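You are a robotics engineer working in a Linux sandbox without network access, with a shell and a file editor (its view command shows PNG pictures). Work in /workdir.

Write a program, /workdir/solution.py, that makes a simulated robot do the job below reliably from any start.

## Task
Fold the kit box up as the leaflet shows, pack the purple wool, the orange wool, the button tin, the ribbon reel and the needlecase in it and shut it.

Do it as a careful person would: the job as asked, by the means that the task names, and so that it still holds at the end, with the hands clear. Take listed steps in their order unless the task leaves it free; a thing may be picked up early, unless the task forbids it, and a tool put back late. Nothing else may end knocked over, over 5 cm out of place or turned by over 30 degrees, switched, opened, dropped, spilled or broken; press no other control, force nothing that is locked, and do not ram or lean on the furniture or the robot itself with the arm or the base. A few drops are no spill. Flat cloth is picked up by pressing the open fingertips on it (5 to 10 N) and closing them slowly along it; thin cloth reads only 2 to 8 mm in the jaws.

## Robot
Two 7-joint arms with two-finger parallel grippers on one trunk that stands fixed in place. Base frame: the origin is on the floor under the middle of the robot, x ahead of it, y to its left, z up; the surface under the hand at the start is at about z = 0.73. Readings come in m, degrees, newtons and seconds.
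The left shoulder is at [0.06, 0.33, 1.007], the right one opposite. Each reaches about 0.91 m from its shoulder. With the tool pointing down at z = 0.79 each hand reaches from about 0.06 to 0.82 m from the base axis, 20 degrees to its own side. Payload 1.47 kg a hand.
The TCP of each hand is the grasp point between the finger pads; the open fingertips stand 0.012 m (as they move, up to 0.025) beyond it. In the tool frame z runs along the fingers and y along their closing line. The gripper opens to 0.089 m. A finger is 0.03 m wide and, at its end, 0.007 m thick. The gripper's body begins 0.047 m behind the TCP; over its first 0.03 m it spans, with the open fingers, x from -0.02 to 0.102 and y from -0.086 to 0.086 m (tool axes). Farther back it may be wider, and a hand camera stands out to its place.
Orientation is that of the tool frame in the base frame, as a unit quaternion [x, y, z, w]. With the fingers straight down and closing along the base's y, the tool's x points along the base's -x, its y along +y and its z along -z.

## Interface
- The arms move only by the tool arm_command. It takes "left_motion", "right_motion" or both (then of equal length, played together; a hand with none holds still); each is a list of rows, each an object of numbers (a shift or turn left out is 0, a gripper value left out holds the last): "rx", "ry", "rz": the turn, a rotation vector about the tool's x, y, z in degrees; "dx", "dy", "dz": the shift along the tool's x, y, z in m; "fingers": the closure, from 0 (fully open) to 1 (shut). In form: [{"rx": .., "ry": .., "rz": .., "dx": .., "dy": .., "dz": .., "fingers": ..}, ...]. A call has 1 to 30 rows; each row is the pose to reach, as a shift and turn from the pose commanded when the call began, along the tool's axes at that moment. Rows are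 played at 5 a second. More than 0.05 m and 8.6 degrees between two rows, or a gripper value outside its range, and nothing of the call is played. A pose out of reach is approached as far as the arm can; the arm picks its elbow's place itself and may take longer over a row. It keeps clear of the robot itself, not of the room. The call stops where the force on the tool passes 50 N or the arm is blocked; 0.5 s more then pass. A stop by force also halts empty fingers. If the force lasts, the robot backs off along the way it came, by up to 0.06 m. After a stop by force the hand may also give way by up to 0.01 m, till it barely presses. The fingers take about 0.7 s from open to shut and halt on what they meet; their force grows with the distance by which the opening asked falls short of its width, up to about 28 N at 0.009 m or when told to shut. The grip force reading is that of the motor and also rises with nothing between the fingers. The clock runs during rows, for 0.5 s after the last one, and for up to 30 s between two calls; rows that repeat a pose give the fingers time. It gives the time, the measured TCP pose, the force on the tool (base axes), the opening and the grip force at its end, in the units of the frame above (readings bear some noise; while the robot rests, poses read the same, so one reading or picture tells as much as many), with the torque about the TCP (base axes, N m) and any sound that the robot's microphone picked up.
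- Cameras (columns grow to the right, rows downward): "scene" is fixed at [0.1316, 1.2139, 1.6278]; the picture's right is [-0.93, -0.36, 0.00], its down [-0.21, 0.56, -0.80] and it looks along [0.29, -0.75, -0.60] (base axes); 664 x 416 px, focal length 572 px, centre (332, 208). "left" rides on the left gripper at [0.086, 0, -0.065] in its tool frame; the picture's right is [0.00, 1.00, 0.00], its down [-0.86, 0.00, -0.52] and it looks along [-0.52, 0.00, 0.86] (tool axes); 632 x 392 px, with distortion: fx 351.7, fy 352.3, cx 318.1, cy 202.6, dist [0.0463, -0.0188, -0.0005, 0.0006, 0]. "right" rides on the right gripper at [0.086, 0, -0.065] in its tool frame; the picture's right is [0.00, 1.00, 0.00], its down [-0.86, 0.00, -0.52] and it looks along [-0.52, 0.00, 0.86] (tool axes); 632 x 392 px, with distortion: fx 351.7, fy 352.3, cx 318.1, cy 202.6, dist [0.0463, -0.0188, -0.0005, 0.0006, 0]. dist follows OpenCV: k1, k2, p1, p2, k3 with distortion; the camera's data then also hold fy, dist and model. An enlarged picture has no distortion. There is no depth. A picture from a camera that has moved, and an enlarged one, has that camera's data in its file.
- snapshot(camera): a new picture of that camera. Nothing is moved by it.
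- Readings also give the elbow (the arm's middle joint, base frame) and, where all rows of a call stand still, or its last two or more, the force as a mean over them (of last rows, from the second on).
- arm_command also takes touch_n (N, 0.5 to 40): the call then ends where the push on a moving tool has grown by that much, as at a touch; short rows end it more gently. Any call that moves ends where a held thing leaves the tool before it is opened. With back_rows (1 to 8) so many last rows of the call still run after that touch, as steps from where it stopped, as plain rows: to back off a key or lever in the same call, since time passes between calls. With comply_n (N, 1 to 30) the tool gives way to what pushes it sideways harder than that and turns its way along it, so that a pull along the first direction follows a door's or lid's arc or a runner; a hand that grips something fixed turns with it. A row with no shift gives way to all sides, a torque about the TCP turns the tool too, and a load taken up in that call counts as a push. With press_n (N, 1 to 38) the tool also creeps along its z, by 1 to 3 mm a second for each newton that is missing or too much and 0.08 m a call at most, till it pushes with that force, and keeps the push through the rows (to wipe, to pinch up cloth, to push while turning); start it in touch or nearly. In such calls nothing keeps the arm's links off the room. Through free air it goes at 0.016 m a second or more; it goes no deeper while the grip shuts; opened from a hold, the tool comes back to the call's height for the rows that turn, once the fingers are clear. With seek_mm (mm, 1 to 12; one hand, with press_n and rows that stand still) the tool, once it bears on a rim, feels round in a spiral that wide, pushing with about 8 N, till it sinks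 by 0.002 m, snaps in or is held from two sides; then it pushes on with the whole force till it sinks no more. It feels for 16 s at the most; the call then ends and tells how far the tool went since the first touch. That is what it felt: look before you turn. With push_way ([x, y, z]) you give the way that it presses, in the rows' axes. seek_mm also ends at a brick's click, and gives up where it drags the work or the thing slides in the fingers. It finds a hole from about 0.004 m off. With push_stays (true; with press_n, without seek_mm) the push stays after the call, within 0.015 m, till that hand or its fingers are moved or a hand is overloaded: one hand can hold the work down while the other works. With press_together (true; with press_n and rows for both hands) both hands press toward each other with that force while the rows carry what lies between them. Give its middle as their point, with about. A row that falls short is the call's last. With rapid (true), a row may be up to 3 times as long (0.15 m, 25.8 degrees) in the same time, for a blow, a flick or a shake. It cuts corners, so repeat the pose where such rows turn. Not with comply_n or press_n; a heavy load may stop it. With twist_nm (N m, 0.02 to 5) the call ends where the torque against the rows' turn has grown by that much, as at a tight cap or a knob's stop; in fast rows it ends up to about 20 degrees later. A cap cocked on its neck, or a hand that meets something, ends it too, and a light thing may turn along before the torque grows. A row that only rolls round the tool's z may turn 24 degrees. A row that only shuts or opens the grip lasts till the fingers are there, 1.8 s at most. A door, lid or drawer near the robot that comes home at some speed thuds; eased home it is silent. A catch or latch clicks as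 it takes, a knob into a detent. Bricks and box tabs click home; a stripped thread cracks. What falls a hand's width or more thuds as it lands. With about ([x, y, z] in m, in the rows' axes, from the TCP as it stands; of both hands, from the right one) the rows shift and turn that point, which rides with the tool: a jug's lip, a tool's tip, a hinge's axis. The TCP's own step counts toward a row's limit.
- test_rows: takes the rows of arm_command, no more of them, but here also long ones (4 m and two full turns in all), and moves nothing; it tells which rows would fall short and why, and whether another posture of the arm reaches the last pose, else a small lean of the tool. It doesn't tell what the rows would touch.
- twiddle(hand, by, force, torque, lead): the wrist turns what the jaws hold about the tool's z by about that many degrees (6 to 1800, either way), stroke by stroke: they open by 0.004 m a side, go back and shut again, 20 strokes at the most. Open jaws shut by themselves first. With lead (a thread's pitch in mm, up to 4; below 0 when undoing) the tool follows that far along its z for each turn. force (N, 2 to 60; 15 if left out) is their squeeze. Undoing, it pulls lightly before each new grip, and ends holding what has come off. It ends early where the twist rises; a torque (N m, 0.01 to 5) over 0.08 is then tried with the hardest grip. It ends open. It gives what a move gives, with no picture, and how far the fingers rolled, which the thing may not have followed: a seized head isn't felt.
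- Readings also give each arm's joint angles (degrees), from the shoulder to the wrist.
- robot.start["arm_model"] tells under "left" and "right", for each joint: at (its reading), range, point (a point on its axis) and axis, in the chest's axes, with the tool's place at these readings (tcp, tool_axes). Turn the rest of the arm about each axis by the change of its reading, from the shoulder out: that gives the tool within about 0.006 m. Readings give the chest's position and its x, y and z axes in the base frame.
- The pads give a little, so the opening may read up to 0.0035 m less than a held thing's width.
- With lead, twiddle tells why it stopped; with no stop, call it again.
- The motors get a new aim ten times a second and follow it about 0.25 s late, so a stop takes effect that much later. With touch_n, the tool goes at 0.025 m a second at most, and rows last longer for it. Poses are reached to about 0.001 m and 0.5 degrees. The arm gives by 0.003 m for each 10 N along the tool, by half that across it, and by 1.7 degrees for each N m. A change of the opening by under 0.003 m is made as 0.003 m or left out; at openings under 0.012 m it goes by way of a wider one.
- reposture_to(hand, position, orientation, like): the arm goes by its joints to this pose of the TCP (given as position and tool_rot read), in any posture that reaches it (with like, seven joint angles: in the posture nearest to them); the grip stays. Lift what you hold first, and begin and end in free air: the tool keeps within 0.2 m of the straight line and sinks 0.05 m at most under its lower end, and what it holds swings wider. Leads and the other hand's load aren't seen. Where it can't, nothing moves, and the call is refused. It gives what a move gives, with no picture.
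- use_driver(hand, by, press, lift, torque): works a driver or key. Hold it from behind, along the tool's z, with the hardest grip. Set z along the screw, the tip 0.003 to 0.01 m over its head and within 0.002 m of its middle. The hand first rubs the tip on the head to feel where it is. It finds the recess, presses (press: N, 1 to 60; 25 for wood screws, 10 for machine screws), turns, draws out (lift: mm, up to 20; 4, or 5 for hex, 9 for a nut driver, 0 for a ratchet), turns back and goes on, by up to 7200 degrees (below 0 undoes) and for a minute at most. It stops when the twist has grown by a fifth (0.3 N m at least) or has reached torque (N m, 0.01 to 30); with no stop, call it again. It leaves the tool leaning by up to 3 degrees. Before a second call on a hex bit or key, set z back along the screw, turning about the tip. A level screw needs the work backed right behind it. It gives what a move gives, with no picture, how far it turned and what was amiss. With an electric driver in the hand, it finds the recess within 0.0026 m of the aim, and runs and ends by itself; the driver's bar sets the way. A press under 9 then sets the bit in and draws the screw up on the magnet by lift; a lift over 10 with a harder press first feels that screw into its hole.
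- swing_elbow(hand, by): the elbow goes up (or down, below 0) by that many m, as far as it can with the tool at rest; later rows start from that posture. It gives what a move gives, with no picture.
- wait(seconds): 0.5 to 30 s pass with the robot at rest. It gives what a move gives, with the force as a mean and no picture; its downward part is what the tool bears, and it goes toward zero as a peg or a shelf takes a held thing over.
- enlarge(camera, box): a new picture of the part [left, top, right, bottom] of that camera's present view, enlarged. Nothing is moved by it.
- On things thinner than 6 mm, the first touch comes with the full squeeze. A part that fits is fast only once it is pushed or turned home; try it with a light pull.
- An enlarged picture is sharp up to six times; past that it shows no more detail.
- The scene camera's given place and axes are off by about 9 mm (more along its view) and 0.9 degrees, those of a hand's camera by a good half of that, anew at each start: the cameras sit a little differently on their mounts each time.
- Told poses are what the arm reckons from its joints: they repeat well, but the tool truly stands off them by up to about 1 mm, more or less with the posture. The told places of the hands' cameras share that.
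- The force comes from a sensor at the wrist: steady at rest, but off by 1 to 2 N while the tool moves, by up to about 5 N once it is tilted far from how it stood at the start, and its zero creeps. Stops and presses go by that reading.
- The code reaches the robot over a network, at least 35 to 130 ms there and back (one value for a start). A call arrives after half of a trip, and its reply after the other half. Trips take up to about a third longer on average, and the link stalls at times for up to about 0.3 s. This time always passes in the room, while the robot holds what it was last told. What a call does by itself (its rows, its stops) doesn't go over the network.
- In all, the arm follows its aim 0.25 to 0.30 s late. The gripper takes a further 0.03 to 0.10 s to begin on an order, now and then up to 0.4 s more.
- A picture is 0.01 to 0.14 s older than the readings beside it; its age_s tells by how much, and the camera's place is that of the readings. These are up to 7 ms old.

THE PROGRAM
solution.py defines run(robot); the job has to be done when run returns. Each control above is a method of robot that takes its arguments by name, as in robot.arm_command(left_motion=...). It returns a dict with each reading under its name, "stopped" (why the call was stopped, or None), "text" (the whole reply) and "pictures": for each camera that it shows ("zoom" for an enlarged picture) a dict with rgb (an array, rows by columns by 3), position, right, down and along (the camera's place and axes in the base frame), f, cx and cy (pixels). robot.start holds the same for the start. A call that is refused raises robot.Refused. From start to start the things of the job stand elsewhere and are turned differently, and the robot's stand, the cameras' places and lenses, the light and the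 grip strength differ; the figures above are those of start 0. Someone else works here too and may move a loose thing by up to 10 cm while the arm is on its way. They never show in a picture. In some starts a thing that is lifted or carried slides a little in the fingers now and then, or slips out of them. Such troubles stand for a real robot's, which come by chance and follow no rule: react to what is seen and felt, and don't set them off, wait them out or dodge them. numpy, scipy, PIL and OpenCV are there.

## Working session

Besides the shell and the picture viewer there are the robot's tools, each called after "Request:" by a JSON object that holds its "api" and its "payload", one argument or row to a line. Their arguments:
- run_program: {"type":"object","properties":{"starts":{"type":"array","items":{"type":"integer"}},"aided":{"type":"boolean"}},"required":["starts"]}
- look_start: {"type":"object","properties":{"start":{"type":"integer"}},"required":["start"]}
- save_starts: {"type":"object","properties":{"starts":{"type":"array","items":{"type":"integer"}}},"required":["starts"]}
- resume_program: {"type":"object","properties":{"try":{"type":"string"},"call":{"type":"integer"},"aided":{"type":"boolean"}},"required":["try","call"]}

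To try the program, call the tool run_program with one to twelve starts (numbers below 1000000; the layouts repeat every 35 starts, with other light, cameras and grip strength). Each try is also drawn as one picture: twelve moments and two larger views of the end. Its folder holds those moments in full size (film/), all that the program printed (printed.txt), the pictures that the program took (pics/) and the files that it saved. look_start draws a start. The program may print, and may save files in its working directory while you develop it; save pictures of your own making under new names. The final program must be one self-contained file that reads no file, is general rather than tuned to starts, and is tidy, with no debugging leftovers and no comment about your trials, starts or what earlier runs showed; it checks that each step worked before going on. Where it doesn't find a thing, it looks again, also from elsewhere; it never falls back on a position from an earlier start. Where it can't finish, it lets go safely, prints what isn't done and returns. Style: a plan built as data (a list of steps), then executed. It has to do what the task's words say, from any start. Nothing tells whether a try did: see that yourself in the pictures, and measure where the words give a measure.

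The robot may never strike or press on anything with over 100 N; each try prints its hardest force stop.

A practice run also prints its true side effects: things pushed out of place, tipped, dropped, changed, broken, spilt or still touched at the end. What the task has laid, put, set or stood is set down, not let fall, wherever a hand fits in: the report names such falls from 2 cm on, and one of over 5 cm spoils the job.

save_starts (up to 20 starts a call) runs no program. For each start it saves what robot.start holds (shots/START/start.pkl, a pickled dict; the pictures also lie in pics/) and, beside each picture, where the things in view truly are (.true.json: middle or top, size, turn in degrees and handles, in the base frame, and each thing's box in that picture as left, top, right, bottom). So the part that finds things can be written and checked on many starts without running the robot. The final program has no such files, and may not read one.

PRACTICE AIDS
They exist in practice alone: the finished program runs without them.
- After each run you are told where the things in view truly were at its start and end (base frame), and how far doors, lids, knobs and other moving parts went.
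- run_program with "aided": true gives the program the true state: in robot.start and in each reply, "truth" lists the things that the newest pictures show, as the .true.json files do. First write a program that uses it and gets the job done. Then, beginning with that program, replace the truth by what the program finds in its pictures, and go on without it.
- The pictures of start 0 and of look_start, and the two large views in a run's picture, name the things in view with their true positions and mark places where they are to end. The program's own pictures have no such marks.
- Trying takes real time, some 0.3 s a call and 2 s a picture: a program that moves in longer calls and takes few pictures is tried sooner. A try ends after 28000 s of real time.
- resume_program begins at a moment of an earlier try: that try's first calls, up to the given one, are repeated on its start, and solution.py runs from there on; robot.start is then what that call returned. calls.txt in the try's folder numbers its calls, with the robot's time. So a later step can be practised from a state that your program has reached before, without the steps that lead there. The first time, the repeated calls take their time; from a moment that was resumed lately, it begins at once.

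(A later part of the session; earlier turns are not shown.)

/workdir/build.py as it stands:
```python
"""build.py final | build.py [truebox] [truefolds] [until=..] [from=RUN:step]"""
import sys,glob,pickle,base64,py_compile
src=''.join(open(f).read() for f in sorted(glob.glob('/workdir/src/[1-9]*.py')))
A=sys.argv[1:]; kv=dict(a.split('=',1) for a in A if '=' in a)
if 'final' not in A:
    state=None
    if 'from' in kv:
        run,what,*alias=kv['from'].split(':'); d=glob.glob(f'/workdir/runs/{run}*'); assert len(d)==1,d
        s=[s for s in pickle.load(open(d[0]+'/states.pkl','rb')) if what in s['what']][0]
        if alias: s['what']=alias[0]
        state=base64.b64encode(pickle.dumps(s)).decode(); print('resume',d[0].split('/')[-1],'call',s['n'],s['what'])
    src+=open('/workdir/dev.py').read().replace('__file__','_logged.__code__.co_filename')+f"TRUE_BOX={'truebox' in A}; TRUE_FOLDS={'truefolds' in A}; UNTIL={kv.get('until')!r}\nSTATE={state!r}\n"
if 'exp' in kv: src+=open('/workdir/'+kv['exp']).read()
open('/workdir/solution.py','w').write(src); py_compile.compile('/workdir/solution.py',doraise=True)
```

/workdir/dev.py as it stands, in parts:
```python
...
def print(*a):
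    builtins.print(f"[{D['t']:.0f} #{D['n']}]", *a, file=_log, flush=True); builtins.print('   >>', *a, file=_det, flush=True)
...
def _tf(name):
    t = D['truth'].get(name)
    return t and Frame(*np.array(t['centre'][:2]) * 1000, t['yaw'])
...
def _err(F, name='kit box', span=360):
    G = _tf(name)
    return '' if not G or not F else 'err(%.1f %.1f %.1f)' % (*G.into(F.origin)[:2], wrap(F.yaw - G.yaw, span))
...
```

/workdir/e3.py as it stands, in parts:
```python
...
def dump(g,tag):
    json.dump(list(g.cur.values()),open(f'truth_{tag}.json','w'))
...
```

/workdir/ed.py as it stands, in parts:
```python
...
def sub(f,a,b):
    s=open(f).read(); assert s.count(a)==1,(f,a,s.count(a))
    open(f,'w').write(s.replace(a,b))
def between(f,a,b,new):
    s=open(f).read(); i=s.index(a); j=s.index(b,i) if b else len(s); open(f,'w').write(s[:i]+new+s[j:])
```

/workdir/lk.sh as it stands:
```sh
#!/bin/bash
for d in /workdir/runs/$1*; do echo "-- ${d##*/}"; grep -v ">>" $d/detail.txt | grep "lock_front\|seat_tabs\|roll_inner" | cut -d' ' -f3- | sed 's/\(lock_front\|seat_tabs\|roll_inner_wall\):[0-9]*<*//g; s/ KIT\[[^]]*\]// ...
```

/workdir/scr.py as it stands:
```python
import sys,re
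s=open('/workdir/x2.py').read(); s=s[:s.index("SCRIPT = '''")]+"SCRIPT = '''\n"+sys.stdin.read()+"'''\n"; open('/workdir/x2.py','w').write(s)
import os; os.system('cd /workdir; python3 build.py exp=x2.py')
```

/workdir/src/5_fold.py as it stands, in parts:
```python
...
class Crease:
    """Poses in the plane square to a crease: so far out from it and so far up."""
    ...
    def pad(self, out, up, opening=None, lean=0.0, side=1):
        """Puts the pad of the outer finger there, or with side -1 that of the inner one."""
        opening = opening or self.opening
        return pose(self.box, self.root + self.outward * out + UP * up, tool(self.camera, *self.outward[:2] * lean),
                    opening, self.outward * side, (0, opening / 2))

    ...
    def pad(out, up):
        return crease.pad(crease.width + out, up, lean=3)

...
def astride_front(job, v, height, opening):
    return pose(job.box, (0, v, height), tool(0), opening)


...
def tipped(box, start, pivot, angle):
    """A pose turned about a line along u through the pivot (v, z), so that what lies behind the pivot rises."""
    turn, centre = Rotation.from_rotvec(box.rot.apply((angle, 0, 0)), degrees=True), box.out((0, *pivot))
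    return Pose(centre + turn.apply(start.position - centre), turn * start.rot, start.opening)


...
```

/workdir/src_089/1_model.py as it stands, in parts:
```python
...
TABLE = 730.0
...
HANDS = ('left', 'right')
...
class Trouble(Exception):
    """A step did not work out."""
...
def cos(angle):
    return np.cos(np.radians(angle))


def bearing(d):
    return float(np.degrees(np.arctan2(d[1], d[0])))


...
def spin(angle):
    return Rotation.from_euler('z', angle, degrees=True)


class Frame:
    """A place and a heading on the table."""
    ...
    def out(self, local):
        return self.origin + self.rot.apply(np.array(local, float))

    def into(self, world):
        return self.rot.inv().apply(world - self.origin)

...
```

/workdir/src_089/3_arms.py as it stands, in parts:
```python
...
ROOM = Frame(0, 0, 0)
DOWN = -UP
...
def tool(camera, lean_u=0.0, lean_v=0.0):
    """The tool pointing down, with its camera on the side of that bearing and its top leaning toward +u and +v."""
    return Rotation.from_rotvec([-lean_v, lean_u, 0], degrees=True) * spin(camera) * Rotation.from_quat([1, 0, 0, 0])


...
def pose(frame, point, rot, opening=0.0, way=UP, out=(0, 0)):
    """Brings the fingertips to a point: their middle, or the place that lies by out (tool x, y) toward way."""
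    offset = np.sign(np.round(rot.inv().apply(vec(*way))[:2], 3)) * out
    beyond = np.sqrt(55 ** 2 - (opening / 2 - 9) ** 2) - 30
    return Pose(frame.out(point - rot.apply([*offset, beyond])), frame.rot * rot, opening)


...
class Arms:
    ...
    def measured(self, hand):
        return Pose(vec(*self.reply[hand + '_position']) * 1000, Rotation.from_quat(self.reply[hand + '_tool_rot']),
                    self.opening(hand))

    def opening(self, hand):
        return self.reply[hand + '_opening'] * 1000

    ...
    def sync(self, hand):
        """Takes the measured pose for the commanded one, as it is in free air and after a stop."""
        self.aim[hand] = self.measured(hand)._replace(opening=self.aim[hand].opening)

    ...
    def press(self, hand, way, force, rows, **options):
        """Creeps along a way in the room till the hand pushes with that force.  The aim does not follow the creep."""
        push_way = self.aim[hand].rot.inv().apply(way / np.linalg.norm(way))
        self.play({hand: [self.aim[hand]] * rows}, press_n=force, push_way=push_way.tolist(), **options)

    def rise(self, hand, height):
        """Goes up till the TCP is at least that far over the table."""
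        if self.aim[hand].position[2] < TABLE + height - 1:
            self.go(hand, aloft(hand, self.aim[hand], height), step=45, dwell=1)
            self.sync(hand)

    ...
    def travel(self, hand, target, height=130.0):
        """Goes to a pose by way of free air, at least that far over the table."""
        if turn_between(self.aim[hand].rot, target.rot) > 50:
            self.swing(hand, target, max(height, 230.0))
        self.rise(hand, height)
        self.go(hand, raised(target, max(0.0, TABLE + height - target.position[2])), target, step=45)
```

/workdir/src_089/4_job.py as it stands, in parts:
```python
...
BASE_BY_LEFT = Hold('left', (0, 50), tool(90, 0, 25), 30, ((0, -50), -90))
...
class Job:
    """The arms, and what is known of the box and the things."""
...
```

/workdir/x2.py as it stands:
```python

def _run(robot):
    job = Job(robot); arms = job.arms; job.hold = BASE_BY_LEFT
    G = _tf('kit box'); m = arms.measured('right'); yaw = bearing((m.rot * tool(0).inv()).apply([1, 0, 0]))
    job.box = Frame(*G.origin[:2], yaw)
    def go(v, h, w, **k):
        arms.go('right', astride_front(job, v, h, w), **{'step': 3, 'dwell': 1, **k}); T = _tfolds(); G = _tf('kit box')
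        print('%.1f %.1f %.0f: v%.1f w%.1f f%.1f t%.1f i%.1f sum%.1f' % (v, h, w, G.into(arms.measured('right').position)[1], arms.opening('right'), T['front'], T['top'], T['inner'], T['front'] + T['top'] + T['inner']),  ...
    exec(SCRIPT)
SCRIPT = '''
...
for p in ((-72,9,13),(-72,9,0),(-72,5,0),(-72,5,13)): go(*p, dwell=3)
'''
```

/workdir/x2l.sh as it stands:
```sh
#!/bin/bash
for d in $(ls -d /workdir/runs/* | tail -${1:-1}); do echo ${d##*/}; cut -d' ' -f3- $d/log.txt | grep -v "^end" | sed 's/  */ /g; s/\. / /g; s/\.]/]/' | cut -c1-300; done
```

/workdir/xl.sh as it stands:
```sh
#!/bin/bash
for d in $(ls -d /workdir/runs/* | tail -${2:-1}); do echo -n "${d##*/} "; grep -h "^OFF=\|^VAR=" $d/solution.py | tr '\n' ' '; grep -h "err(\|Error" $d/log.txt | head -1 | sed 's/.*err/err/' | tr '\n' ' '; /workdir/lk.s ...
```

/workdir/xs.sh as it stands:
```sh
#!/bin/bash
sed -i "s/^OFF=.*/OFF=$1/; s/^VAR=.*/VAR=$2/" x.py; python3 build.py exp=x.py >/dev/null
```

```bash
cd /workdir; ./x2l.sh; python3 scr.py <<'E'
arms.aim['right'] = astride_front(job, -72.5, 10, 0)
for p in ((-72.5,6,0),(-72.5,3,0),(-72.5,3,13)): go(*p, dwell=3)
for p in ((-72,9,13),(-72,9,0),(-72,5,0),(-72,5,13)): go(*p, dwell=3)
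E
```

```text
100_start5721
-72.0 9.0 13: v-71.8 w12.5 f89.8 t69.7 i108.5 sum268.0 [-0 -1 -1] 0
-72.0 9.0 0: v-73.3 w9.1 f90.0 t70.7 i109.4 sum270.1 [-2 -4 2] 0
-72.0 5.0 0: v-73.3 w9.1 f89.9 t71.2 i108.9 sum270.0 [-4 -5 7] 0
-72.0 5.0 13: v-71.5 w13.3 f89.6 t75.2 i103.7 sum268.5 [0 0 0] 0
-72.0 5.0 0: v-73.2 w9.1 f89.9 t76.4 i104.0 sum270.3 [-1 -3 2] 0
-72.0 11.0 0: v-72.7 w9.1 f89.7 t76.2 i104.2 sum270.1 [ 3 0 -7] 0
-72.0 11.0 13: v-71.1 w13.3 f89.6 t76.7 i102.2 sum268.5 [-0 0 -0] 0
-72.0 5.0 0: v-73.0 w9.1 f89.9 t78.4 i102.0 sum270.3 [-5 -6 12] 0
-72.0 11.0 0: v-73.0 w9.1 f89.8 t78.5 i101.9 sum270.2 [-1 -3 1] 0
-72.0 11.0 13: v-71.9 w13.3 f89.5 t78.7 i100.3 sum268.5 [ 0 0 -0] 0
```

Request:
{"api": "resume_program", "payload": {
  "try": "089_start7652",
  "call": 184,
  "aided": true
}}

```text
start 7652: the program ran to its end; ended at 360 s after 7 calls; force stops 0; side effects: kit box is still touched; picture: runs/101_start7652/film.png
truly, at the start (base frame, m): kit box middle [0.61, 0.131, 0.731], turned -2.0 degrees; purple wool middle [0.822, -0.216, 0.739], turned 102.0 degrees; kit box inside top [0.61, 0.133, 0.733], turned -2.0 degrees; orange wool middle [0.523, -0.156, 0.739], turned -173.0 degrees; button tin middle [0.607, -0.154, 0.739], turned -57.0 degrees; ribbon reel middle [0.639, -0.255, 0.738], turned 100.0 degrees; needlecase middle [0.425, -0.055, 0.738], turned -155.0 degrees; kit box left side middle [0.489, 0.136, 0.731], turned to 0.0 degrees (shut 90.0, open 0.0); kit box left front ear middle [0.485, 0.033, 0.731], turned to -0.0 degrees (shut 90.0, open 0.0); kit box left back ear middle [0.493, 0.236, 0.731], turned to 0.0 degrees (shut 90.0, open 0.0); kit box front wall middle [0.606, 0.03, 0.731], turned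 to -0.0 degrees (shut 90.0, open 0.0); kit box wall top middle [0.605, 0.002, 0.731], turned to -0.0 degrees (shut 90.0, open 0.0); kit box inner wall middle [0.604, -0.026, 0.731], turned to -0.0 degrees (shut 90.0, open 0.0); kit box left lid wing middle [0.508, 0.335, 0.731], turned to 0.0 degrees (shut 90.0, open 0.0); kit box back wall middle [0.614, 0.232, 0.731], turned to -0.0 degrees (shut 90.0, open 0.0)
truly, at the end (base frame, m): kit box middle [0.482, 0.167, 0.731], turned -4.0 degrees; purple wool middle [0.822, -0.216, 0.739], turned 102.0 degrees; kit box inside top [0.482, 0.169, 0.733], turned -4.0 degrees; needlecase middle [0.425, -0.111, 0.738], turned -161.0 degrees; kit box inner wall middle [0.478, 0.098, 0.758], turned to 101.4 degrees (shut 90.0, open 0.0); kit box front wall middle [0.477, 0.09, 0.756], turned to 89.6 degrees (shut 90.0, open 0.0); kit box wall top middle [0.477, 0.094, 0.781], turned to 77.6 degrees (shut 90.0, open 0.0); kit box back wall middle [0.489, 0.268, 0.731], turned to 0.2 degrees (shut 90.0, open 0.0); kit box left front ear middle [0.41, 0.098, 0.756], turned to 89.6 degrees (shut 90.0, open 0.0); kit box right front ear middle [0.544, 0.089, 0.756], turned to 89.6 degrees (shut 90.0, open 0.0); kit box right side middle [0.578, 0.161, 0.756], turned to 90.1 degrees (shut 90.0, open 0.0); kit box left side middle [0.386, 0.173, 0.756], turned to 90.0 degrees (shut 90.0, open 0.0); kit box right back ear middle [0.603, 0.253, 0.756], turned to -41.6 degrees (shut 90.0, open 0.0); kit box left back ear middle [0.374, 0.269, 0.756], turned to -39.7 degrees (shut 90.0, open 0.0); kit box lid middle [0.495, 0.364, 0.732], turned to -0.2 degrees (shut 90.0, open 0.0); kit box right lid wing middle [0.606, 0.36, 0.732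], turned to 0.1 degrees (shut 90.0, open 0.0)
truly, parts that move: kit box left side turns from 90 (shut) to 0 (open) degrees: 0 at the start, 0 to 90 on the way, 90 at the end; kit box left front ear turns from 90 (shut) to 0 (open) degrees: -0 at the start, -0 to 89.6 on the way, 89.6 at the end; kit box left back ear turns from 90 (shut) to 0 (open) degrees: 0 at the start, -39.7 to 0 on the way, -39.7 at the end; kit box front wall turns from 90 (shut) to 0 (open) degrees: -0 at the start, -0 to 90.1 on the way, 89.6 at the end; kit box wall top turns from 90 (shut) to 0 (open) degrees: -0 at the start, -0 to 77.6 on the way, 77.6 at the end; kit box inner wall turns from 90 (shut) to 0 (open) degrees: -0 at the start, -0 to 109.7 on the way, 101.4 at the end; kit box left lid wing turns from 90 (shut) to 0 (open) degrees: 0 at the start, 0 to 0 on the way, 0 at the end; kit box back wall turns from 90 (shut) to 0 (open) degrees: -0 at the start, -0 to 1.2 on the way, 0.2 at the end
```

```bash
cd /workdir; ./x2l.sh
```

```text
101_start7652
-72.5 6.0 0: v-73.3 w9.3 f90.0 t71.2 i109.0 sum270.2 [-1 -5 -4] 0
-72.5 3.0 0: v-73.3 w9.3 f90.0 t71.2 i108.9 sum270.1 [-3 -7 1] 0
-72.5 3.0 13: v-71.9 w13.3 f89.6 t75.5 i103.4 sum268.5 [-0 -0 0] 0
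-72.0 9.0 13: v-71.4 w13.3 f89.6 t76.2 i102.8 sum268.6 [-0 -0 -0] 0
-72.0 9.0 0: v-73.1 w9.3 f90.0 t76.9 i103.5 sum270.4 [-3 -4 2] 0
-72.0 5.0 0: v-73.1 w9.3 f90.1 t77.1 i103.3 sum270.5 [-4 -6 8] 0
-72.0 5.0 13: v-71.6 w13.3 f89.6 t77.5 i101.4 sum268.5 [-0 -0 0] 0
```

```bash
cd /workdir; python3 scr.py <<'E'
v0 = G.into(m.position)[1]; print(v0, robot.start['right_finger_force'])
job.box = Frame(*(job.box.out((0, 1.5, 0)))[:2], yaw)
arms.aim['right'] = astride_front(job, -72.5, 10, 0)
for p in ((-75,10,0),(-77,10,0),(-79,10,0),(-81,10,0)):
    go(*p, dwell=3)
    if arms.opening('right') < 11: break
for p in ((-72.5,4,0),(-72.5,4,13)): go(*p, dwell=3)
E
```

```text
(no output)
```

Request:
{"api": "resume_program", "payload": {
  "try": "090_start6107",
  "call": 206,
  "aided": true
}}

```text
start 6107: the program ran to its end; ended at 376 s after 3 calls; force stops 0; side effects: kit box is still touched; kit box front is still touched; picture: runs/102_start6107/film.png
truly, at the start (base frame, m): kit box middle [0.545, 0.271, 0.731], turned 17.0 degrees; purple wool middle [0.483, -0.046, 0.739], turned 23.0 degrees; kit box inside top [0.545, 0.273, 0.733], turned 17.0 degrees; orange wool middle [0.708, 0.02, 0.739], turned -132.0 degrees; button tin middle [0.61, -0.047, 0.739], turned 79.0 degrees; ribbon reel middle [0.489, 0.045, 0.738], turned 106.0 degrees; needlecase middle [0.806, -0.049, 0.738], turned -110.0 degrees; kit box left side middle [0.429, 0.236, 0.731], turned to 0.0 degrees (shut 90.0, open 0.0); kit box left front ear middle [0.46, 0.138, 0.731], turned to -0.0 degrees (shut 90.0, open 0.0); kit box left back ear middle [0.4, 0.332, 0.731], turned to 0.0 degrees (shut 90.0, open 0.0); kit box front wall middle [0.575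, 0.174, 0.731], turned to -0.0 degrees (shut 90.0, open 0.0); kit box wall top middle [0.583, 0.148, 0.731], turned to -0.0 degrees (shut 90.0, open 0.0); kit box back wall middle [0.516, 0.368, 0.731], turned to -0.0 degrees (shut 90.0, open 0.0); kit box inner wall middle [0.591, 0.122, 0.731], turned to -0.0 degrees (shut 90.0, open 0.0); kit box left lid wing middle [0.381, 0.431, 0.731], turned to 0.0 degrees (shut 90.0, open 0.0); kit box lid middle [0.488, 0.46, 0.731], turned to 0.0 degrees (shut 90.0, open 0.0)
truly, at the end (base frame, m): kit box middle [0.488, 0.169, 0.731], turned -2.0 degrees; purple wool middle [0.512, -0.099, 0.739], turned 16.0 degrees; kit box inside top [0.488, 0.17, 0.733], turned -2.0 degrees; orange wool middle [0.699, -0.13, 0.739], turned -143.0 degrees; button tin middle [0.629, -0.079, 0.739], turned 75.0 degrees; ribbon reel middle [0.419, -0.09, 0.738], turned 98.0 degrees; needlecase middle [0.806, -0.049, 0.738], turned -110.0 degrees; kit box inner wall middle [0.486, 0.099, 0.758], turned to 101.4 degrees (shut 90.0, open 0.0); kit box front wall middle [0.485, 0.092, 0.756], turned to 89.6 degrees (shut 90.0, open 0.0); kit box wall top middle [0.486, 0.095, 0.781], turned to 77.6 degrees (shut 90.0, open 0.0); kit box back wall middle [0.491, 0.27, 0.732], turned to 0.3 degrees (shut 90.0, open 0.0); kit box right front ear middle [0.553, 0.093, 0.756], turned to 89.6 degrees (shut 90.0, open 0.0); kit box left front ear middle [0.418, 0.097, 0.756], turned to 89.6 degrees (shut 90.0, open 0.0); kit box right side middle [0.584, 0.166, 0.756], turned to 90.2 degrees (shut 90.0, open 0.0); kit box left side middle [0.391, 0.172, 0.756], turned to 90.2 degrees (shut 90.0, open 0.0); kit box right back ear middle [0.605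, 0.259, 0.756], turned to -41.1 degrees (shut 90.0, open 0.0)
truly, parts that move: kit box left side turns from 90 (shut) to 0 (open) degrees: 0 at the start, 0 to 160.6 on the way, 90.2 at the end; kit box left front ear turns from 90 (shut) to 0 (open) degrees: -0 at the start, -77.2 to 152.6 on the way, 89.6 at the end; kit box left back ear turns from 90 (shut) to 0 (open) degrees: 0 at the start, -77.2 to 0.1 on the way, -40.2 at the end; kit box front wall turns from 90 (shut) to 0 (open) degrees: -0 at the start, -0 to 90.6 on the way, 89.6 at the end; kit box wall top turns from 90 (shut) to 0 (open) degrees: -0 at the start, -0 to 98.2 on the way, 77.6 at the end; kit box back wall turns from 90 (shut) to 0 (open) degrees: -0 at the start, -0 to 0.9 on the way, 0.3 at the end; kit box inner wall turns from 90 (shut) to 0 (open) degrees: -0 at the start, -0 to 108.7 on the way, 101.4 at the end; kit box left lid wing turns from 90 (shut) to 0 (open) degrees: 0 at the start, 0 to 0 on the way, 0 at the end
```

```bash
cd /workdir; ./x2l.sh
```

```text
102_start6107
-69.45068257848665 13.6
-75.0 10.0 0: v-73.6 w9.6 f89.9 t71.4 i108.7 sum270.0 [ 3 2 -5] 0
-72.5 4.0 0: v-73.3 w9.6 f90.2 t71.6 i108.5 sum270.3 [-4 -9 6] 0
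-72.5 4.0 13: v-71.1 w14.4 f89.6 t77.6 i101.4 sum268.6 [-1 -3 2] 0
```

```bash
cd /workdir; cat ed.py; python3 - <<'E'
from ed import *
between(F, 'def astride_front(job', 'def tipped(box', '''def astride_front(job, *places):
    """Poses with a finger on either side of the front wall, each given as (v, height, opening)."""
    return [pose(job.box, (0, v, height), tool(0), opening) for v, height, opening in places]


def roll_inner_wall(job):
    """Rolls the inner wall down with one finger while the other backs the front wall, and squeezes the two together.
    The finger first presses close to the wall's top, so that the outer of the two creases there gives first."""
    arms, crease = job.arms, Crease(job.box, 'front', 102, 0, 45)

    def tip(out, up, lean=45, opening=None):
        return crease.pad(out, up, opening, lean, -1)

    def backed(out, up, lean):
        return tip(out, up, lean, (1.5 - out) / cos(lean))

    arms.travel('right', tip(85, 56), 170)
    arms.go('right', tip(42, 58), tip(15, 66), tip(-4, 66), step=12)
    creased = job.folds['top'] > 40
    for target in [backed(-17, 58, 32)] if creased else [tip(-9, 61, 42), tip(-11, 56, 42), tip(-12.5, 51, 42)]:
        arms.go('right', target, step=2, dwell=1)
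    for place in ((-17, 47, 32), (-23, 42, 24), (-25, 36, 16), (-22, 26.5, 8), (-16, 18, 3)):
        arms.go('right', backed(*place), step=4, turn=4, dwell=1)
    job.folds.update(front=52, top=55, inner=52)
    arms.go('right', *astride_front(job, (-64, 20, 30), (-63.5, 3, 31)), step=4, dwell=2)
    for target in astride_front(job, (-65, 3, 22), (-67, 4, 0), *((v, 8, 0) for v in (-70, -73, -75.5, -78, -80.5))):
        arms.go('right', target, step=3, dwell=3)
        if arms.opening('right') < 11:
            return
    raise Trouble('the inner wall has not come up to the front wall')


def seat_tabs(job, *loosening):
    """Lets the squeezed walls go while bearing down, so that the tabs drop into their slots, and presses them home."""
    arms = job.arms
    for target in astride_front(job, *loosening, (-73, 3, 0), (-73, 3, 13)):
        arms.go('right', target, step=3, dwell=3)
    arms.go('right', *astride_front(job, (-73, 3, 30), (-73, 65, 30), (-73, 62, 0)), dwell=2)
    arms.go('right', *astride_front(job, (-73, 56, 0)), step=3)
    arms.press('right', DOWN, 22, 12)
    arms.sync('right')
    arms.go('right', *astride_front(job, (-73, 65, 0), (-73, 65, 30)), dwell=2)


def lock_front(job):
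    """Tabs that rest beside their slots are loosened by lifting the squeezed walls a little and letting them go."""
    arms = job.arms
    roll_inner_wall(job)
    seat_tabs(job)
    for lift in (8, 9, 11):
        if arms.clicks >= 2 or arms.go('right', *astride_front(job, (-73, 5, 30)), step=5, touch=4):
            break
        seat_tabs(job, (-73, 5, 0), (-73, lift, 0), (-73, lift, 13), (-73, lift, 0))
    arms.rise('right', 130)
    if arms.clicks < 2:
        raise Trouble('the tabs have not clicked home')
    job.folds.update({name: 90 for name in ('front', 'top', 'inner', ('side', 1), ('side', -1), ('ear', 1, -1),
                                            ('ear', -1, -1))})


''')
E
grep -n "^def " src/5_fold.py | sed -n 7,16p; cat > x.py <<'E'

OFF=0
VAR=0
def _run(robot):
    job = Job(robot); arms = job.arms; job.hold = BASE_BY_LEFT
    job.folds = {('side', 1): 90, ('side', -1): 90, ('ear', 1, -1): 86, ('ear', -1, -1): 86, ('ear', 1, 1): -37, ('ear', -1, 1): -37, 'front': 36, 'top': 16, 'inner': 12}
    if VAR == 0:
        P0 = Crease(ROOM, 'front', 102, 0, 45).pad(85, 56, None, 45, -1); m = arms.measured('right')
        yaw = bearing((m.rot * P0.rot.inv()).apply([1, 0, 0])); o = m.position - spin(yaw).apply(P0.position - (0, 0, TABLE))
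    else:
        G = _tf('kit box'); o, yaw = G.origin, G.yaw; job.folds.update(front=52, top=55, inner=52)
    job.box = Frame(*(o + spin(yaw).apply((0, OFF, 0)))[:2], yaw)
    print('box', _err(job.box))
    if VAR == 2:
        globals()['roll_inner_wall'] = lambda job: (arms.go('right', *astride_front(job, (-73, 65, 30), (-73, 7, 30)), step=10), arms.go('right', *astride_front(job, (-73, 7, 0)), dwell=3))
    try: lock_front(job)
    except Trouble as t: print(t)
E
./xs.sh 1 1
```

```text
V,A,J,F='src/2_vision.py','src/3_arms.py','src/4_job.py','src/5_fold.py'
def sub(f,a,b):
    s=open(f).read(); assert s.count(a)==1,(f,a,s.count(a))
    open(f,'w').write(s.replace(a,b))
def between(f,a,b,new):
    s=open(f).read(); i=s.index(a); j=s.index(b,i) if b else len(s); open(f,'w').write(s[:i]+new+s[j:])
105:def raise_front(job):
118:def astride_front(job, *places):
123:def roll_inner_wall(job):
150:def seat_tabs(job, *loosening):
162:def lock_front(job):
178:def tipped(box, start, pivot, angle):
184:def raise_back(job):
209:def lay_lid_back(job):
222:def fold_wing(job, side):
230:def fold_flap(job):
```

Request:
{"api": "resume_program", "payload": {
  "try": "090_start6107",
  "call": 213,
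  "aided": true
}}

```text
start 6107: the program ran to its end; ended at 419 s after 21 calls; force stops 0; side effects: kit box is still touched; picture: runs/103_start6107/film.png
truly, at the start (base frame, m): kit box middle [0.545, 0.271, 0.731], turned 17.0 degrees; purple wool middle [0.483, -0.046, 0.739], turned 23.0 degrees; kit box inside top [0.545, 0.273, 0.733], turned 17.0 degrees; orange wool middle [0.708, 0.02, 0.739], turned -132.0 degrees; button tin middle [0.61, -0.047, 0.739], turned 79.0 degrees; ribbon reel middle [0.489, 0.045, 0.738], turned 106.0 degrees; needlecase middle [0.806, -0.049, 0.738], turned -110.0 degrees; kit box left side middle [0.429, 0.236, 0.731], turned to 0.0 degrees (shut 90.0, open 0.0); kit box left front ear middle [0.46, 0.138, 0.731], turned to -0.0 degrees (shut 90.0, open 0.0); kit box left back ear middle [0.4, 0.332, 0.731], turned to 0.0 degrees (shut 90.0, open 0.0); kit box front wall middle [0.575, 0.174, 0.731], turned to -0.0 degrees (shut 90.0, open 0.0); kit box wall top middle [0.583, 0.148, 0.731], turned to -0.0 degrees (shut 90.0, open 0.0); kit box back wall middle [0.516, 0.368, 0.731], turned to -0.0 degrees (shut 90.0, open 0.0); kit box inner wall middle [0.591, 0.122, 0.731], turned to -0.0 degrees (shut 90.0, open 0.0); kit box left lid wing middle [0.381, 0.431, 0.731], turned to 0.0 degrees (shut 90.0, open 0.0); kit box lid middle [0.488, 0.46, 0.731], turned to 0.0 degrees (shut 90.0, open 0.0)
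truly, at the end (base frame, m): kit box middle [0.488, 0.17, 0.731], turned -2.0 degrees; purple wool middle [0.512, -0.099, 0.739], turned 16.0 degrees; kit box inside top [0.488, 0.171, 0.733], turned -2.0 degrees; ribbon reel middle [0.419, -0.09, 0.738], turned 98.0 degrees; needlecase middle [0.806, -0.049, 0.738], turned -110.0 degrees; kit box back wall middle [0.491, 0.271, 0.732], turned to 0.3 degrees (shut 90.0, open 0.0); kit box wall top middle [0.486, 0.096, 0.78], turned to 92.6 degrees (shut 90.0, open 0.0); kit box front wall middle [0.486, 0.093, 0.756], turned to 89.4 degrees (shut 90.0, open 0.0); kit box inner wall middle [0.486, 0.1, 0.756], turned to 86.5 degrees (shut 90.0, open 0.0); kit box right side middle [0.585, 0.167, 0.756], turned to 90.1 degrees (shut 90.0, open 0.0); kit box left side middle [0.392, 0.172, 0.756], turned to 90.1 degrees (shut 90.0, open 0.0); kit box right back ear middle [0.605, 0.26, 0.756], turned to -41.0 degrees (shut 90.0, open 0.0); kit box left back ear middle [0.377, 0.267, 0.756], turned to -40.1 degrees (shut 90.0, open 0.0); kit box lid middle [0.494, 0.367, 0.732], turned to -0.3 degrees (shut 90.0, open 0.0); kit box right lid wing middle [0.605, 0.367, 0.732], turned to 0.0 degrees (shut 90.0, open 0.0); kit box left lid wing middle [0.383, 0.373, 0.732], turned to -0.0 degrees (shut 90.0, open 0.0)
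truly, parts that move: kit box left side turns from 90 (shut) to 0 (open) degrees: 0 at the start, 0 to 90.3 on the way, 90.1 at the end; kit box left front ear turns from 90 (shut) to 0 (open) degrees: -0 at the start, -0 to -0 on the way, -0 at the end; kit box left back ear turns from 90 (shut) to 0 (open) degrees: 0 at the start, -40.2 to 0 on the way, -40.1 at the end; kit box front wall turns from 90 (shut) to 0 (open) degrees: -0 at the start, -0 to 90.6 on the way, 89.4 at the end; kit box wall top turns from 90 (shut) to 0 (open) degrees: -0 at the start, -0 to 92.6 on the way, 92.6 at the end; kit box back wall turns from 90 (shut) to 0 (open) degrees: -0 at the start, -0 to 0.9 on the way, 0.3 at the end; kit box inner wall turns from 90 (shut) to 0 (open) degrees: -0 at the start, -0 to 108.8 on the way, 86.5 at the end; kit box left lid wing turns from 90 (shut) to 0 (open) degrees: 0 at the start, 0 to 0 on the way, -0 at the end
```

```bash
cd /workdir; ./xl.sh 1; ./xs.sh 0 2
```

```text
103_start6107 OFF=1 VAR=1 err(0.0 1.0 0.0)  R(0 -0 1) w45.6| R(-1 -3 0) w22.7 f90| R(-1 -3 5) w22.7 t60| R(-0 -3 4) w27.5 t64 i54| R(-0 -3 4) w28.0 t71 i60| R(-0 -4 6) w24.0 t80 i67| R(-0 -3 2) w19.2 t81 i83 sl| R(1 -3 1) w20.0 f88| R(-1 -5 5) w32.0 i71| R(-1 -8 5) w24.8 i81 t80| R(-2 -8 5) w17.9 i95 t75| R(1 -7 -1) w9.6 i109 f90 t71| R(-2 -8 6) w9.1| R(-1 -2 1) w14.1 i102 t77| w0.0| w0.0|P R(-7 -5 18) w0.0 t92 i87 heard: click, click| w30.1|rise:506< w30.1||
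```

Request:
{"api": "resume_program", "payload": {
  "try": "080_start27",
  "call": 223,
  "aided": true
}}

```text
start 27: the program ran to its end; ended at 430 s after 9 calls; force stops 0; side effects: kit box is still touched; picture: runs/104_start27/film.png
truly, at the start (base frame, m): kit box middle [0.579, 0.219, 0.731], turned 31.0 degrees; purple wool middle [0.545, -0.046, 0.739], turned -3.0 degrees; kit box inside top [0.578, 0.22, 0.733], turned 31.0 degrees; orange wool middle [0.622, -0.204, 0.739], turned -143.0 degrees; button tin middle [0.397, 0.021, 0.739], turned -130.0 degrees; ribbon reel middle [0.702, -0.047, 0.738], turned -148.0 degrees; needlecase middle [0.606, -0.11, 0.738], turned -23.0 degrees; kit box left back ear middle [0.423, 0.243, 0.731], turned to 0.0 degrees (shut 90.0, open 0.0); kit box left side middle [0.475, 0.156, 0.731], turned to 0.0 degrees (shut 90.0, open 0.0); kit box left lid wing middle [0.381, 0.334, 0.731], turned to 0.0 degrees (shut 90.0, open 0.0); kit box back wall middle [0.527, 0.305, 0.731], turned to -0.0 degrees (shut 90.0, open 0.0); kit box lid middle [0.477, 0.388, 0.731], turned to 0.0 degrees (shut 90.0, open 0.0); kit box left front ear middle [0.528, 0.068, 0.731], turned to -0.0 degrees (shut 90.0, open 0.0); kit box front wall middle [0.631, 0.132, 0.731], turned to -0.0 degrees (shut 90.0, open 0.0); kit box lid flap middle [0.43, 0.466, 0.731], turned to 0.0 degrees (shut 90.0, open 0.0); kit box wall top middle [0.645, 0.108, 0.731], turned to -0.0 degrees (shut 90.0, open 0.0)
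truly, at the end (base frame, m): kit box middle [0.484, 0.167, 0.731], turned -3.0 degrees; purple wool middle [0.497, -0.099, 0.739], turned -5.0 degrees; kit box inside top [0.484, 0.169, 0.733], turned -3.0 degrees; orange wool middle [0.622, -0.204, 0.739], turned -143.0 degrees; button tin middle [0.393, -0.087, 0.739], turned -141.0 degrees; ribbon reel middle [0.702, -0.047, 0.738], turned -148.0 degrees; needlecase middle [0.606, -0.11, 0.738], turned -23.0 degrees; kit box back wall middle [0.489, 0.268, 0.731], turned to 0.3 degrees (shut 90.0, open 0.0); kit box wall top middle [0.48, 0.094, 0.781], turned to 87.2 degrees (shut 90.0, open 0.0); kit box inner wall middle [0.48, 0.098, 0.757], turned to 91.9 degrees (shut 90.0, open 0.0); kit box front wall middle [0.48, 0.09, 0.756], turned to 89.4 degrees (shut 90.0, open 0.0); kit box right side middle [0.58, 0.162, 0.756], turned to 90.5 degrees (shut 90.0, open 0.0); kit box left side middle [0.388, 0.172, 0.756], turned to 90.5 degrees (shut 90.0, open 0.0); kit box left front ear middle [0.413, 0.097, 0.756], turned to 89.6 degrees (shut 90.0, open 0.0); kit box right front ear middle [0.547, 0.09, 0.756], turned to 89.6 degrees (shut 90.0, open 0.0); kit box right back ear middle [0.603, 0.255, 0.756], turned to -41.6 degrees (shut 90.0, open 0.0)
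truly, parts that move: kit box left back ear turns from 90 (shut) to 0 (open) degrees: 0 at the start, -76.6 to 0.1 on the way, -39.1 at the end; kit box left side turns from 90 (shut) to 0 (open) degrees: 0 at the start, 0 to 160.4 on the way, 90.5 at the end; kit box left lid wing turns from 90 (shut) to 0 (open) degrees: 0 at the start, 0 to 0 on the way, 0 at the end; kit box back wall turns from 90 (shut) to 0 (open) degrees: -0 at the start, -0 to 0.8 on the way, 0.3 at the end; kit box lid turns from 90 (shut) to 0 (open) degrees: 0 at the start, -0.2 to 0 on the way, -0.2 at the end; kit box left front ear turns from 90 (shut) to 0 (open) degrees: -0 at the start, -76.6 to 153.9 on the way, 89.6 at the end; kit box front wall turns from 90 (shut) to 0 (open) degrees: -0 at the start, -0 to 90.7 on the way, 89.4 at the end; kit box lid flap turns from 90 (shut) to 0 (open) degrees: 0 at the start, 0 to 0 on the way, 0 at the end
```

```bash
cd /workdir; ./xl.sh 1
```

```text
104_start27 OFF=0 VAR=2 err(0.0 0.0 0.0) <lambda>:1472< w30.0 i106 f90 t70 PUR[497 -99 9 y-5 t0] ORA[622 -204 9 y-143 t0] BUT[393 -87 9 y-141 t0] RIB[702 -47 8 y-148 t0] NEE[606 -110 8 y-23 t0]|<lambda>:1472< w9.2 i110| R(-5 -3 8) w9.2| w13.2 i104 t75| w0.0| w0.0|P R(-6 -4 19) w0.0 t87 i92 heard: click, click| w30.0|rise:506< w30.0||
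```

```bash
cd /workdir; python3 - <<'E'
from ed import *
sub(F, "arms.press('right', DOWN, 22, 12)", "arms.press('right', DOWN, 24, 12)")
E
for d in runs/089_* runs/086_*; do echo "${d##*/}: $(grep -v "tabs have\|Not done\|is folded" $d/printed.txt | cut -c1-170 | tr '\n' '|')"; done; grep -n -i "stop\|force" runs/089_start6879/calls.txt | head; sed -n 175,425p src/4_job.py
```

```text
089_start4562: roll the front wall over and lock it: stopped in row 2 (left hand): the force on the tool passed its limit at 50 N (the readings are from after the stop); the commanded p|fold the left wing: the crease stands at -6 degrees|
089_start4948: make room for folding: the purple wool is not in the grip|
089_start5335: 
089_start5721: 
089_start6107: 
089_start6493: roll the front wall over and lock it: stopped in row 6 (right hand): the force on the tool passed its limit at 53 N (the readings are from after the stop); the commanded |
089_start6879: raise the right side: stopped in row 3 (right hand): the force on the tool passed its limit at 50 N (the readings are from after the stop) (hand on the other arm); the co|fold the left wing: the crease stands at 0 degrees|pack the ribbon reel: the ribbon reel found no rest|pack the ribbon reel: the ribbon reel found no rest|pack the ribbon reel: the ribbon reel found no rest|
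089_start7266: make room for folding: not found: button tin|make room for folding: not found: button tin|pack the button tin: not found: button tin|
089_start7652: 
089_start8038: 
086_start1050: pack the orange wool: the fingers met something beside the orange wool|pack the button tin: the button tin is not in the grip|
086_start1296: fold the left wing: the crease stands at -6 degrees|pack the needlecase: the needlecase is not in the grip|
086_start1543: 
086_start1789: 
086_start2035: roll the front wall over and lock it: stopped in row 2 (left hand): the force on the tool passed its limit at 50 N (the readings are from after the stop); the commanded p|
086_start2281: 
086_start2527: pack the purple wool: the purple wool is not in the grip|
086_start2774: 
086_start3020: 
086_start3266: shut the lid: the lid has not stayed shut|shut the lid: the lid has not stayed shut|shut the lid: the lid has not stayed shut|shut the lid: the lid has not stayed shut|shut the lid: the lid has not stayed shut|
            strain = max(0.0, stretch('right', raised(grip_pose(place, grasp), 30)) - EASY_STRETCH + 8)
            options.append((cost + lean + 8 * strain + 100 * crowded(job, name, grasp), grasp))
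    return min(options)[1]


def approach(job, name):
    """Brings the right hand close before a thing, measures where it lies now and gives the grasp for it."""
    for _ in range(4):
        before, grasp = job.things[name], choose_grasp(job, name)
        target = grip_pose(before, grasp)
        job.arms.travel('right', Pose(target.position - target.rot.apply(UP * 110), target.rot, WIDEST), 100)
        place = find_thing(job.arms.look('right'), name, before.origin, 150)
        if not place:
            survey(job, [name])
            continue
        job.things[name] = Frame(*place.origin[:2], before.yaw + wrap(place.yaw - before.yaw, 180))
        if job.things[name].near(before, 25, 15):
            return grasp
    raise Trouble(f'the {name} is not to be seen')


def check_grip(job):
    name, grasp = job.carried
    if not grasp.width - 6 < job.arms.opening('right') < grasp.width + 9:
        raise Trouble(f'the {name} is not in the grip')


def pick_up(job, name, grasp):
    arms, opened = job.arms, grip_pose(job.things[name], grasp)._replace(opening=min(grasp.width + 28, WIDEST))
    arms.go('right', raised(opened, 55), step=45)
    if arms.go('right', opened, step=5, touch=4):
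        raise Trouble(f'the fingers met something beside the {name}')
    arms.fingers('right', grasp.width - 10)
    job.carried = name, grasp
    check_grip(job)
    carry(job, raised(opened, 26), step=9)


def carry(job, *route, step=25):
    for target in route:
        job.arms.go('right', target._replace(opening=job.arms.aim['right'].opening), step=step)
        check_grip(job)


def set_down(job, target, spread):
    """Lowers the held thing till it bears, and lets go."""
    arms = job.arms
    touched = arms.go('right', raised(target, -6)._replace(opening=arms.aim['right'].opening), step=4, touch=3)
    if not touched or arms.aim['right'].position[2] > target.position[2] + 22:
        raise Trouble(f'the {job.carried[0]} found no rest')
    arms.fingers('right', min(arms.opening('right') + spread, WIDEST))
    job.carried = None
    arms.rise('right', 130)


def put_back(job):
    """Returns a thing that is still in the fingers to where it was taken from."""
    arms, (name, grasp) = job.arms, job.carried
    target = grip_pose(job.things[name], grasp)._replace(opening=arms.aim['right'].opening)
    arms.sync('right')
    if arms.opening('right') > target.opening + 3:
        if np.linalg.norm((arms.aim['right'].position - target.position)[:2]) > 5:
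            arms.travel('right', raised(target, 26), 90)
        set_down(job, target, 20)


def in_the_way(job, points, margin=0):
    """For each point, whether a thing that lay there would be met by the box or by the hands at work on it."""
    def within(frame, half, front):
        u, v, _ = frame.into(points).T
        return (np.abs(u) < half + margin) & (front - margin < v) & (v < 360 + margin)

    if job.folds:
        zones = [(job.box, 180, -170)]
    else:
        zones = [(WORK, 235, -170), (WORK, 150, -250)]
        zones += [(frame, *zone) for frame in slide(job.box, WORK) for zone in ((195, -190), (150, -230))]
    return np.any([within(*zone) for zone in zones], 0)


def put_aside(job, name, shots):
    """Moves a thing to the nearest spot that the pictures show bare and that is out of the way and in easy reach."""
    grasp = approach(job, name)
    place, spots = job.things[name], grid((480, -120), 240, 10, 0).reshape(-1, 3)
    distance = np.linalg.norm((spots - SHOULDER['right'])[:, :2], axis=1)
    free = np.any([bare_table(shot, spots, 42) for shot in shots], 0) & ~in_the_way(job, spots, 10)
    free &= (300 + 4 * grasp.lean < distance) & (distance < 680)
    for neighbour in set(job.things) - {name}:
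        free &= np.linalg.norm(spots - job.things[neighbour].origin, axis=1) > 85
    if not free.any():
        raise Trouble(f'there is no room to put the {name} aside')
    spot = min(spots[free], key=lambda spot: np.linalg.norm(spot - place.origin))
    swing = bearing(spot - SHOULDER['right']) - bearing(place.origin - SHOULDER['right'])
    goal = Frame(*spot[:2], place.yaw + swing)
    pick_up(job, name, grasp)
    target = grip_pose(goal, grasp)
    if job.folds and off_wall(job, np.linspace(place.origin, goal.origin)).min() < 30:
        carry(job, raised(job.arms.aim['right'], 40), raised(target, 66))
    carry(job, raised(target, 26))
    set_down(job, target, 20)
    job.things[name] = Frame(*spot[:2], goal.yaw if THINGS[name][0] > THINGS[name][1] else 0)


def make_room(job):
    job.arms.travel('left', PARKED['left'])
    for _ in range(len(THINGS) + 2):
        shots = survey(job, THINGS)
        obstacles = [name for name, place in job.things.items() if in_the_way(job, place.origin[None])[0]]
        if not obstacles:
            return
        put_aside(job, min(obstacles, key=lambda name: job.things[name].origin[1]), shots)
    raise Trouble('things still lie in the way')


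def packed(job, name, shot):
    """Whether a picture shows a thing in the box, clear of the strips that the lid's wings and flap will need."""
    place = find_thing(shot, name, job.box.origin, 150, CARD)
    if not place:
        return False
    job.things[name] = place
    u, v, _ = job.box.into(footprint(name, place)).T
    return abs(u).max() < 88 and -64 < v.min() and v.max() < 74


def pack(job, name):
    def over_box(spot, height):
        return pose(job.box, (*spot, 4 + height), tool(-90), grasp.width)

    job.arms.travel('left', PARKED['left'], clearance(job))
    if packed(job, name, look_at_box(job)):
        return
    grasp = approach(job, name)
    if packed(job, name, job.arms.look('right')):
        return
    if grasp.lean or grasp.width != THINGS[name][1]:
        put_aside(job, name, survey(job, [name]))
        grasp = approach(job, name)
    pick_up(job, name, grasp)
    u, v, _ = job.box.into(job.things[name].origin)
    if v > -135:
        carry(job, raised(job.arms.aim['right'], 40), over_box(np.clip((u, v), -150, 150), 66))
    else:
        carry(job, over_box((SLOTS[name][0], -135), 26), over_box((SLOTS[name][0], -135), 64))
    carry(job, over_box(SLOTS[name], 64))
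    set_down(job, over_box(SLOTS[name], CARD), 6)
    job.things[name] = Frame(*job.box.out((*SLOTS[name], 0))[:2], job.box.yaw + 90)
    if not packed(job, name, look_at_box(job)):
        raise Trouble(f'the {name} does not lie well in the box')


def check_contents(job):
    shot = look_at_box(job)
    for name in [name for name in THINGS if not packed(job, name, shot)]:
        pack(job, name)


# ---------------------------------------------------------------- the flat blank

# Each notch: its tip, and the outward normals of its two edges.
NOTCHES = {'right': ((-93.3, -133.2), ((0, -1), (-1, 0))), 'left': ((99.6, 129.2), ((0, 1), (0.743, -0.669)))}
# Each view: the v of the spot looked at, the camera's bearing and the lean.
FIRST_VIEWS = {'left': ((150, 0, 25), (-20, 0, 25), (64, -90, 15), (64, 90, 0))}
FULL_VIEWS = {'right': ((-50, -94, 0), (-100, 0, 25), (20, 80, 30)),
              'left': ((64, -90, 20), (190, 0, 25), (-60, 0, 25), (30, 86, 0))}


def find_blank(job):
    job.arms.travel('right', PARKED['right'])
    first = job.box.out((0, 64, 0))[:2] if job.box else (540, 240)
    for spot, camera in ((first, 0), ((600, 280), -60), ((450, 150), 0), ((560, 380), 0)):
        job.arms.travel('left', view(ROOM, spot, reaching(camera, 25), 480))
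        shot = job.arms.look('left')
        guess = search(shot, Frame(*spot, 0), {}, 240, range(-180, 180, 4))
        box, _, agreeing, _ = fit([shot], guess, {})
        if agreeing > 600:
            job.box = box
            return
    raise Trouble('the flat box is not to be seen')


def slide(start, goal):
    """The places by which the blank slides to the goal, turning about its middle."""
    middle, turn = vec(0, 64, 0), wrap(goal.yaw - start.yaw)
    shift = goal.out(middle) - start.out(middle)
    for share in np.linspace(0, 1, int(max(np.linalg.norm(shift) / 10, abs(turn) / 3)) + 2):
        yaw = start.yaw + turn * share
        yield Frame(*(start.out(middle) + shift * min(1.0, 1.5 * share) - spin(yaw).apply(middle))[:2], yaw)


def peg(frame, notch, rot, lean, slack):
    """The leaning, shut fingertips on the table in a notch of the blank, that far from both its edges."""
    apex, normals = notch
    along, across = (frame.rot.inv().apply(rot.apply(axis))[:2] for axis in ((1, 0, 0), (0, 1, 0)))
    corners = np.array([along / cos(lean) * run + across * side for side in (-7, 7)
                        for run in (CARD * cos(lean) / sin(lean), -CARD * sin(lean) / cos(lean))])
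    point = np.linalg.solve(normals, normals @ apex + slack - (corners @ normals.T).min(0))
    return pose(ROOM, frame.out((*point, 0)) - ROOM.origin, rot, 0, DOWN, (15, 0))


def cage(hand, frames, notch):
    """The poses by which a fingertip enters a notch and goes with it, pressing lightly and leaning as suits the arm."""
    def way(first, last, lean):
        rots = [reaching(camera, lean) for camera in np.linspace(first, last, len(frames))]
        return [peg(frames[0], notch, rots[0], lean, 8)] + [
            peg(frame, notch, rot, lean, -1.5) for frame, rot in zip(frames, rots)]

    def strain(way):
        stretches = [stretch(hand, target) for target in way]
        return max(0.0, max(stretches) - EASY_STRETCH + 15) + max(0.0, 330 - min(stretches))

    outward = bearing(frames[0].out((*notch[0], 0)) - SHOULDER[hand])
    choices = [(outward, outward, 35), (outward, outward, 48)] if hand == 'right' else [
        (-90, -90, 35), (-60, -75, 35), (-115, -90, 35), (-30, -60, 35), (-140, -90, 35), (0, -45, 35)]
    return min((way(*choice) for choice in choices), key=strain)


def slide_blank(job):
    """Slides the blank to the work place between two fingertips, set into opposite notches of its edge."""
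    arms, frames, side, ways = job.arms, list(slide(job.box, WORK)), 1 if wrap(job.box.yaw) > -20 else -1, {}
    for hand, notch in NOTCHES.items():
        way = cage(hand, frames, [np.multiply(part, (side, 1)) for part in notch])
        arms.travel(hand, raised(way[0], 9), 100)
        arms.go(hand, raised(way[0], -6), step=3, touch=2)
        level = min(arms.aim[hand].position[2] - way[0].position[2], 1.0)
        ways[hand] = [raised(target, level - 1.5) for target in way]
    arms.move(step=8, dwell=1, **ways)
    arms.move(step=20, **{hand: [raised(way[-1], 8), raised(way[-1], 60)] for hand, way in ways.items()})
    job.box = WORK


def square_blank(job):
    for _ in range(4):
        find_blank(job)
        if job.box.near(WORK, 12, 3):
            return
        slide_blank(job)
    raise Trouble('the blank does not lie square')


def calibrate(job, views):
    """Measures the blank from several sides, and with it how the hands' cameras sit on their mounts."""
    shots = []
    for hand in views:
        job.arms.travel(other(hand), PARKED[other(hand)])
        for v, camera, lean in views[hand]:
            job.arms.travel(hand, view(ROOM, job.box.out((0, v, 0))[:2], reaching(camera, lean), 330))
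            shots.append(job.arms.look(hand))
    job.box, _, agreeing, visible = fit(shots, job.box, {}, mounts=[job.arms.mounts[hand] for hand in views])
    if agreeing < 0.6 * visible:
        find_blank(job)
        raise Trouble('the pictures of the blank disagree')
```

```bash
cd /workdir; head -1 runs/089_start6879/printed.txt; python3 - <<'E'
L=[l.split() for l in open('runs/089_start6879/calls.txt')]
print(' '.join(f"{l[0]}{ {'snapshot':'S','reposture_to':'R'}.get(l[3],'a')}{float(l[1]):.0f}" for l in L[:135]))
E
ls runs/089_start6879/film runs/089_start6879/pics | head -60 | tr '\n' ' '; grep -v ">>" runs/090_start6493/detail.txt | sed -n 94,104p | cut -c1-120
```

```text
raise the right side: stopped in row 3 (right hand): the force on the tool passed its limit at 50 N (the readings are from after the stop) (hand on the other arm); the commanded pose is now the measured one
1R4 2a5 3R9 4a10 5S10 6a12 7a14 8S14 9a16 10S16 11R18 12a19 13S19 14R23 15a24 16S24 17R27 18a28 19R30 20a31 21S31 22R34 23a35 24S35 25a36 26a39 27a41 28a42 29a44 30a46 31a47 32a48 33a50 34R52 35a53 36S53 37a56 38S56 39a57 40a60 41a62 42a63 43a64 44a66 45a68 46a70 47a72 48S72 49R75 50a76 51a77 52S77 53R80 54a81 55a83 56R86 57a87 58a89 59a95 60a96 61a99 62R101 63a102 64a104 65R107 66a108 67S108 68a111 69R114 70a114 71S115 72R117 73a118 74S118 75R121 76a122 77S122 78R124 79a125 80R127 81a128 82S128 83R132 84a133 85S133 86a135 87S135 88R137 89a138 90S138 91a140 92R142 93a144 94a146 95a148 96a149 97S149 98a152 99a153 100a155 101a156 102a160 103a163 104a169 105a170 106a172 107a173 108a175 109a176 110a178 111a179 112a180 113a182 114a184 115a186 116a187 117S187 118a190 119a192 120a193 121a195 122a196 123a198 124a200 125a201 126a203 127a204 128a206 129a208 130a209 131a213 132a216 133a222 134a225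 135a226
runs/089_start6879/film: 00_0s.png 01_34s.png 02_83s.png 03_121s.png 04_169s.png 05_235s.png 06_372s.png 07_517s.png 08_639s.png 09_748s.png 10_922s.png 11_1071s.png  runs/089_start6879/pics: 000_left.json 000_left.png 000_right.json 000_right.png 000_scene.json 000_scene.png 007_left.json 007_left.png 010_left.json 010_left.png 013_left.json 013_left.png 016_left.json 016_left.png 020_left.json 020_left.png 026_right.json 026_right.png 030_right.json 030_right.png 045_right.json 045_right.png 047_right.json 047_right.png 060_right.json 060_right.png 065_left.json 065_left.png 085_left.json 085_left.png 090_right.json 090_right.png 093_right.json 093_right.png 097_right.json 097_right.png 103_left.json 103_left.png 106_left.json 106_left.png 109_left.json 109_left.png 112_left.json 112_left.png 120_left.json #94 152.0 look:442<calibrate:946
#95 154.2 travel:525<take_hold:626 w88.8
#96 156.6 swing:515<travel:523
#97 158.5 travel:525<pin:598 w0.0
#98 160.3 pin:599<take_hold:628 R(-1 -1 3) w0.0
#99 162.7 press:501<pin:600 R(-4 -3 28) w0.0
#100 163.6 travel:525<look_at_box:580 w88.8 R(-1 -0 34)
#101 163.6 look:442<look_at_box:581
#102 166.0 travel:525<lift_edge:1008 w79.6 R(-1 -1 34)
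#103 167.3 catch_edge:985<<genexpr>:1009 w79.6 R(-1 -0 34) STOP row 4 (left hand): the force on the tool changed by as m
#104 168.9 catch_edge:990<<genexpr>:1009 L(0 1 4) w80.0 R(-0 0 33) @0.4,-0.9 T0.9
```

View /workdir/runs/089_start6879/film/04_169s.png

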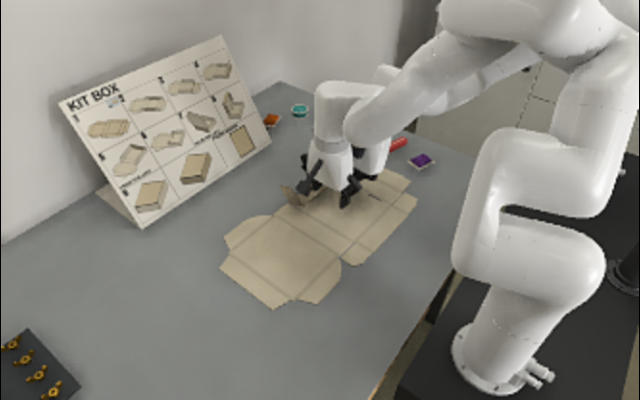

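```bash
cd /workdir; python3 scr.py <<'E'
S = robot.start
for h in HANDS: print(h, S[h + '_joint angles'], S[h + '_elbow'], S[h + '_position'], S[h + '_contact_force'])
import pickle; pickle.dump({k: v for k, v in S.items() if k != 'pictures'}, open('S.pkl', 'wb'))
E
```

```text
(no output)
```

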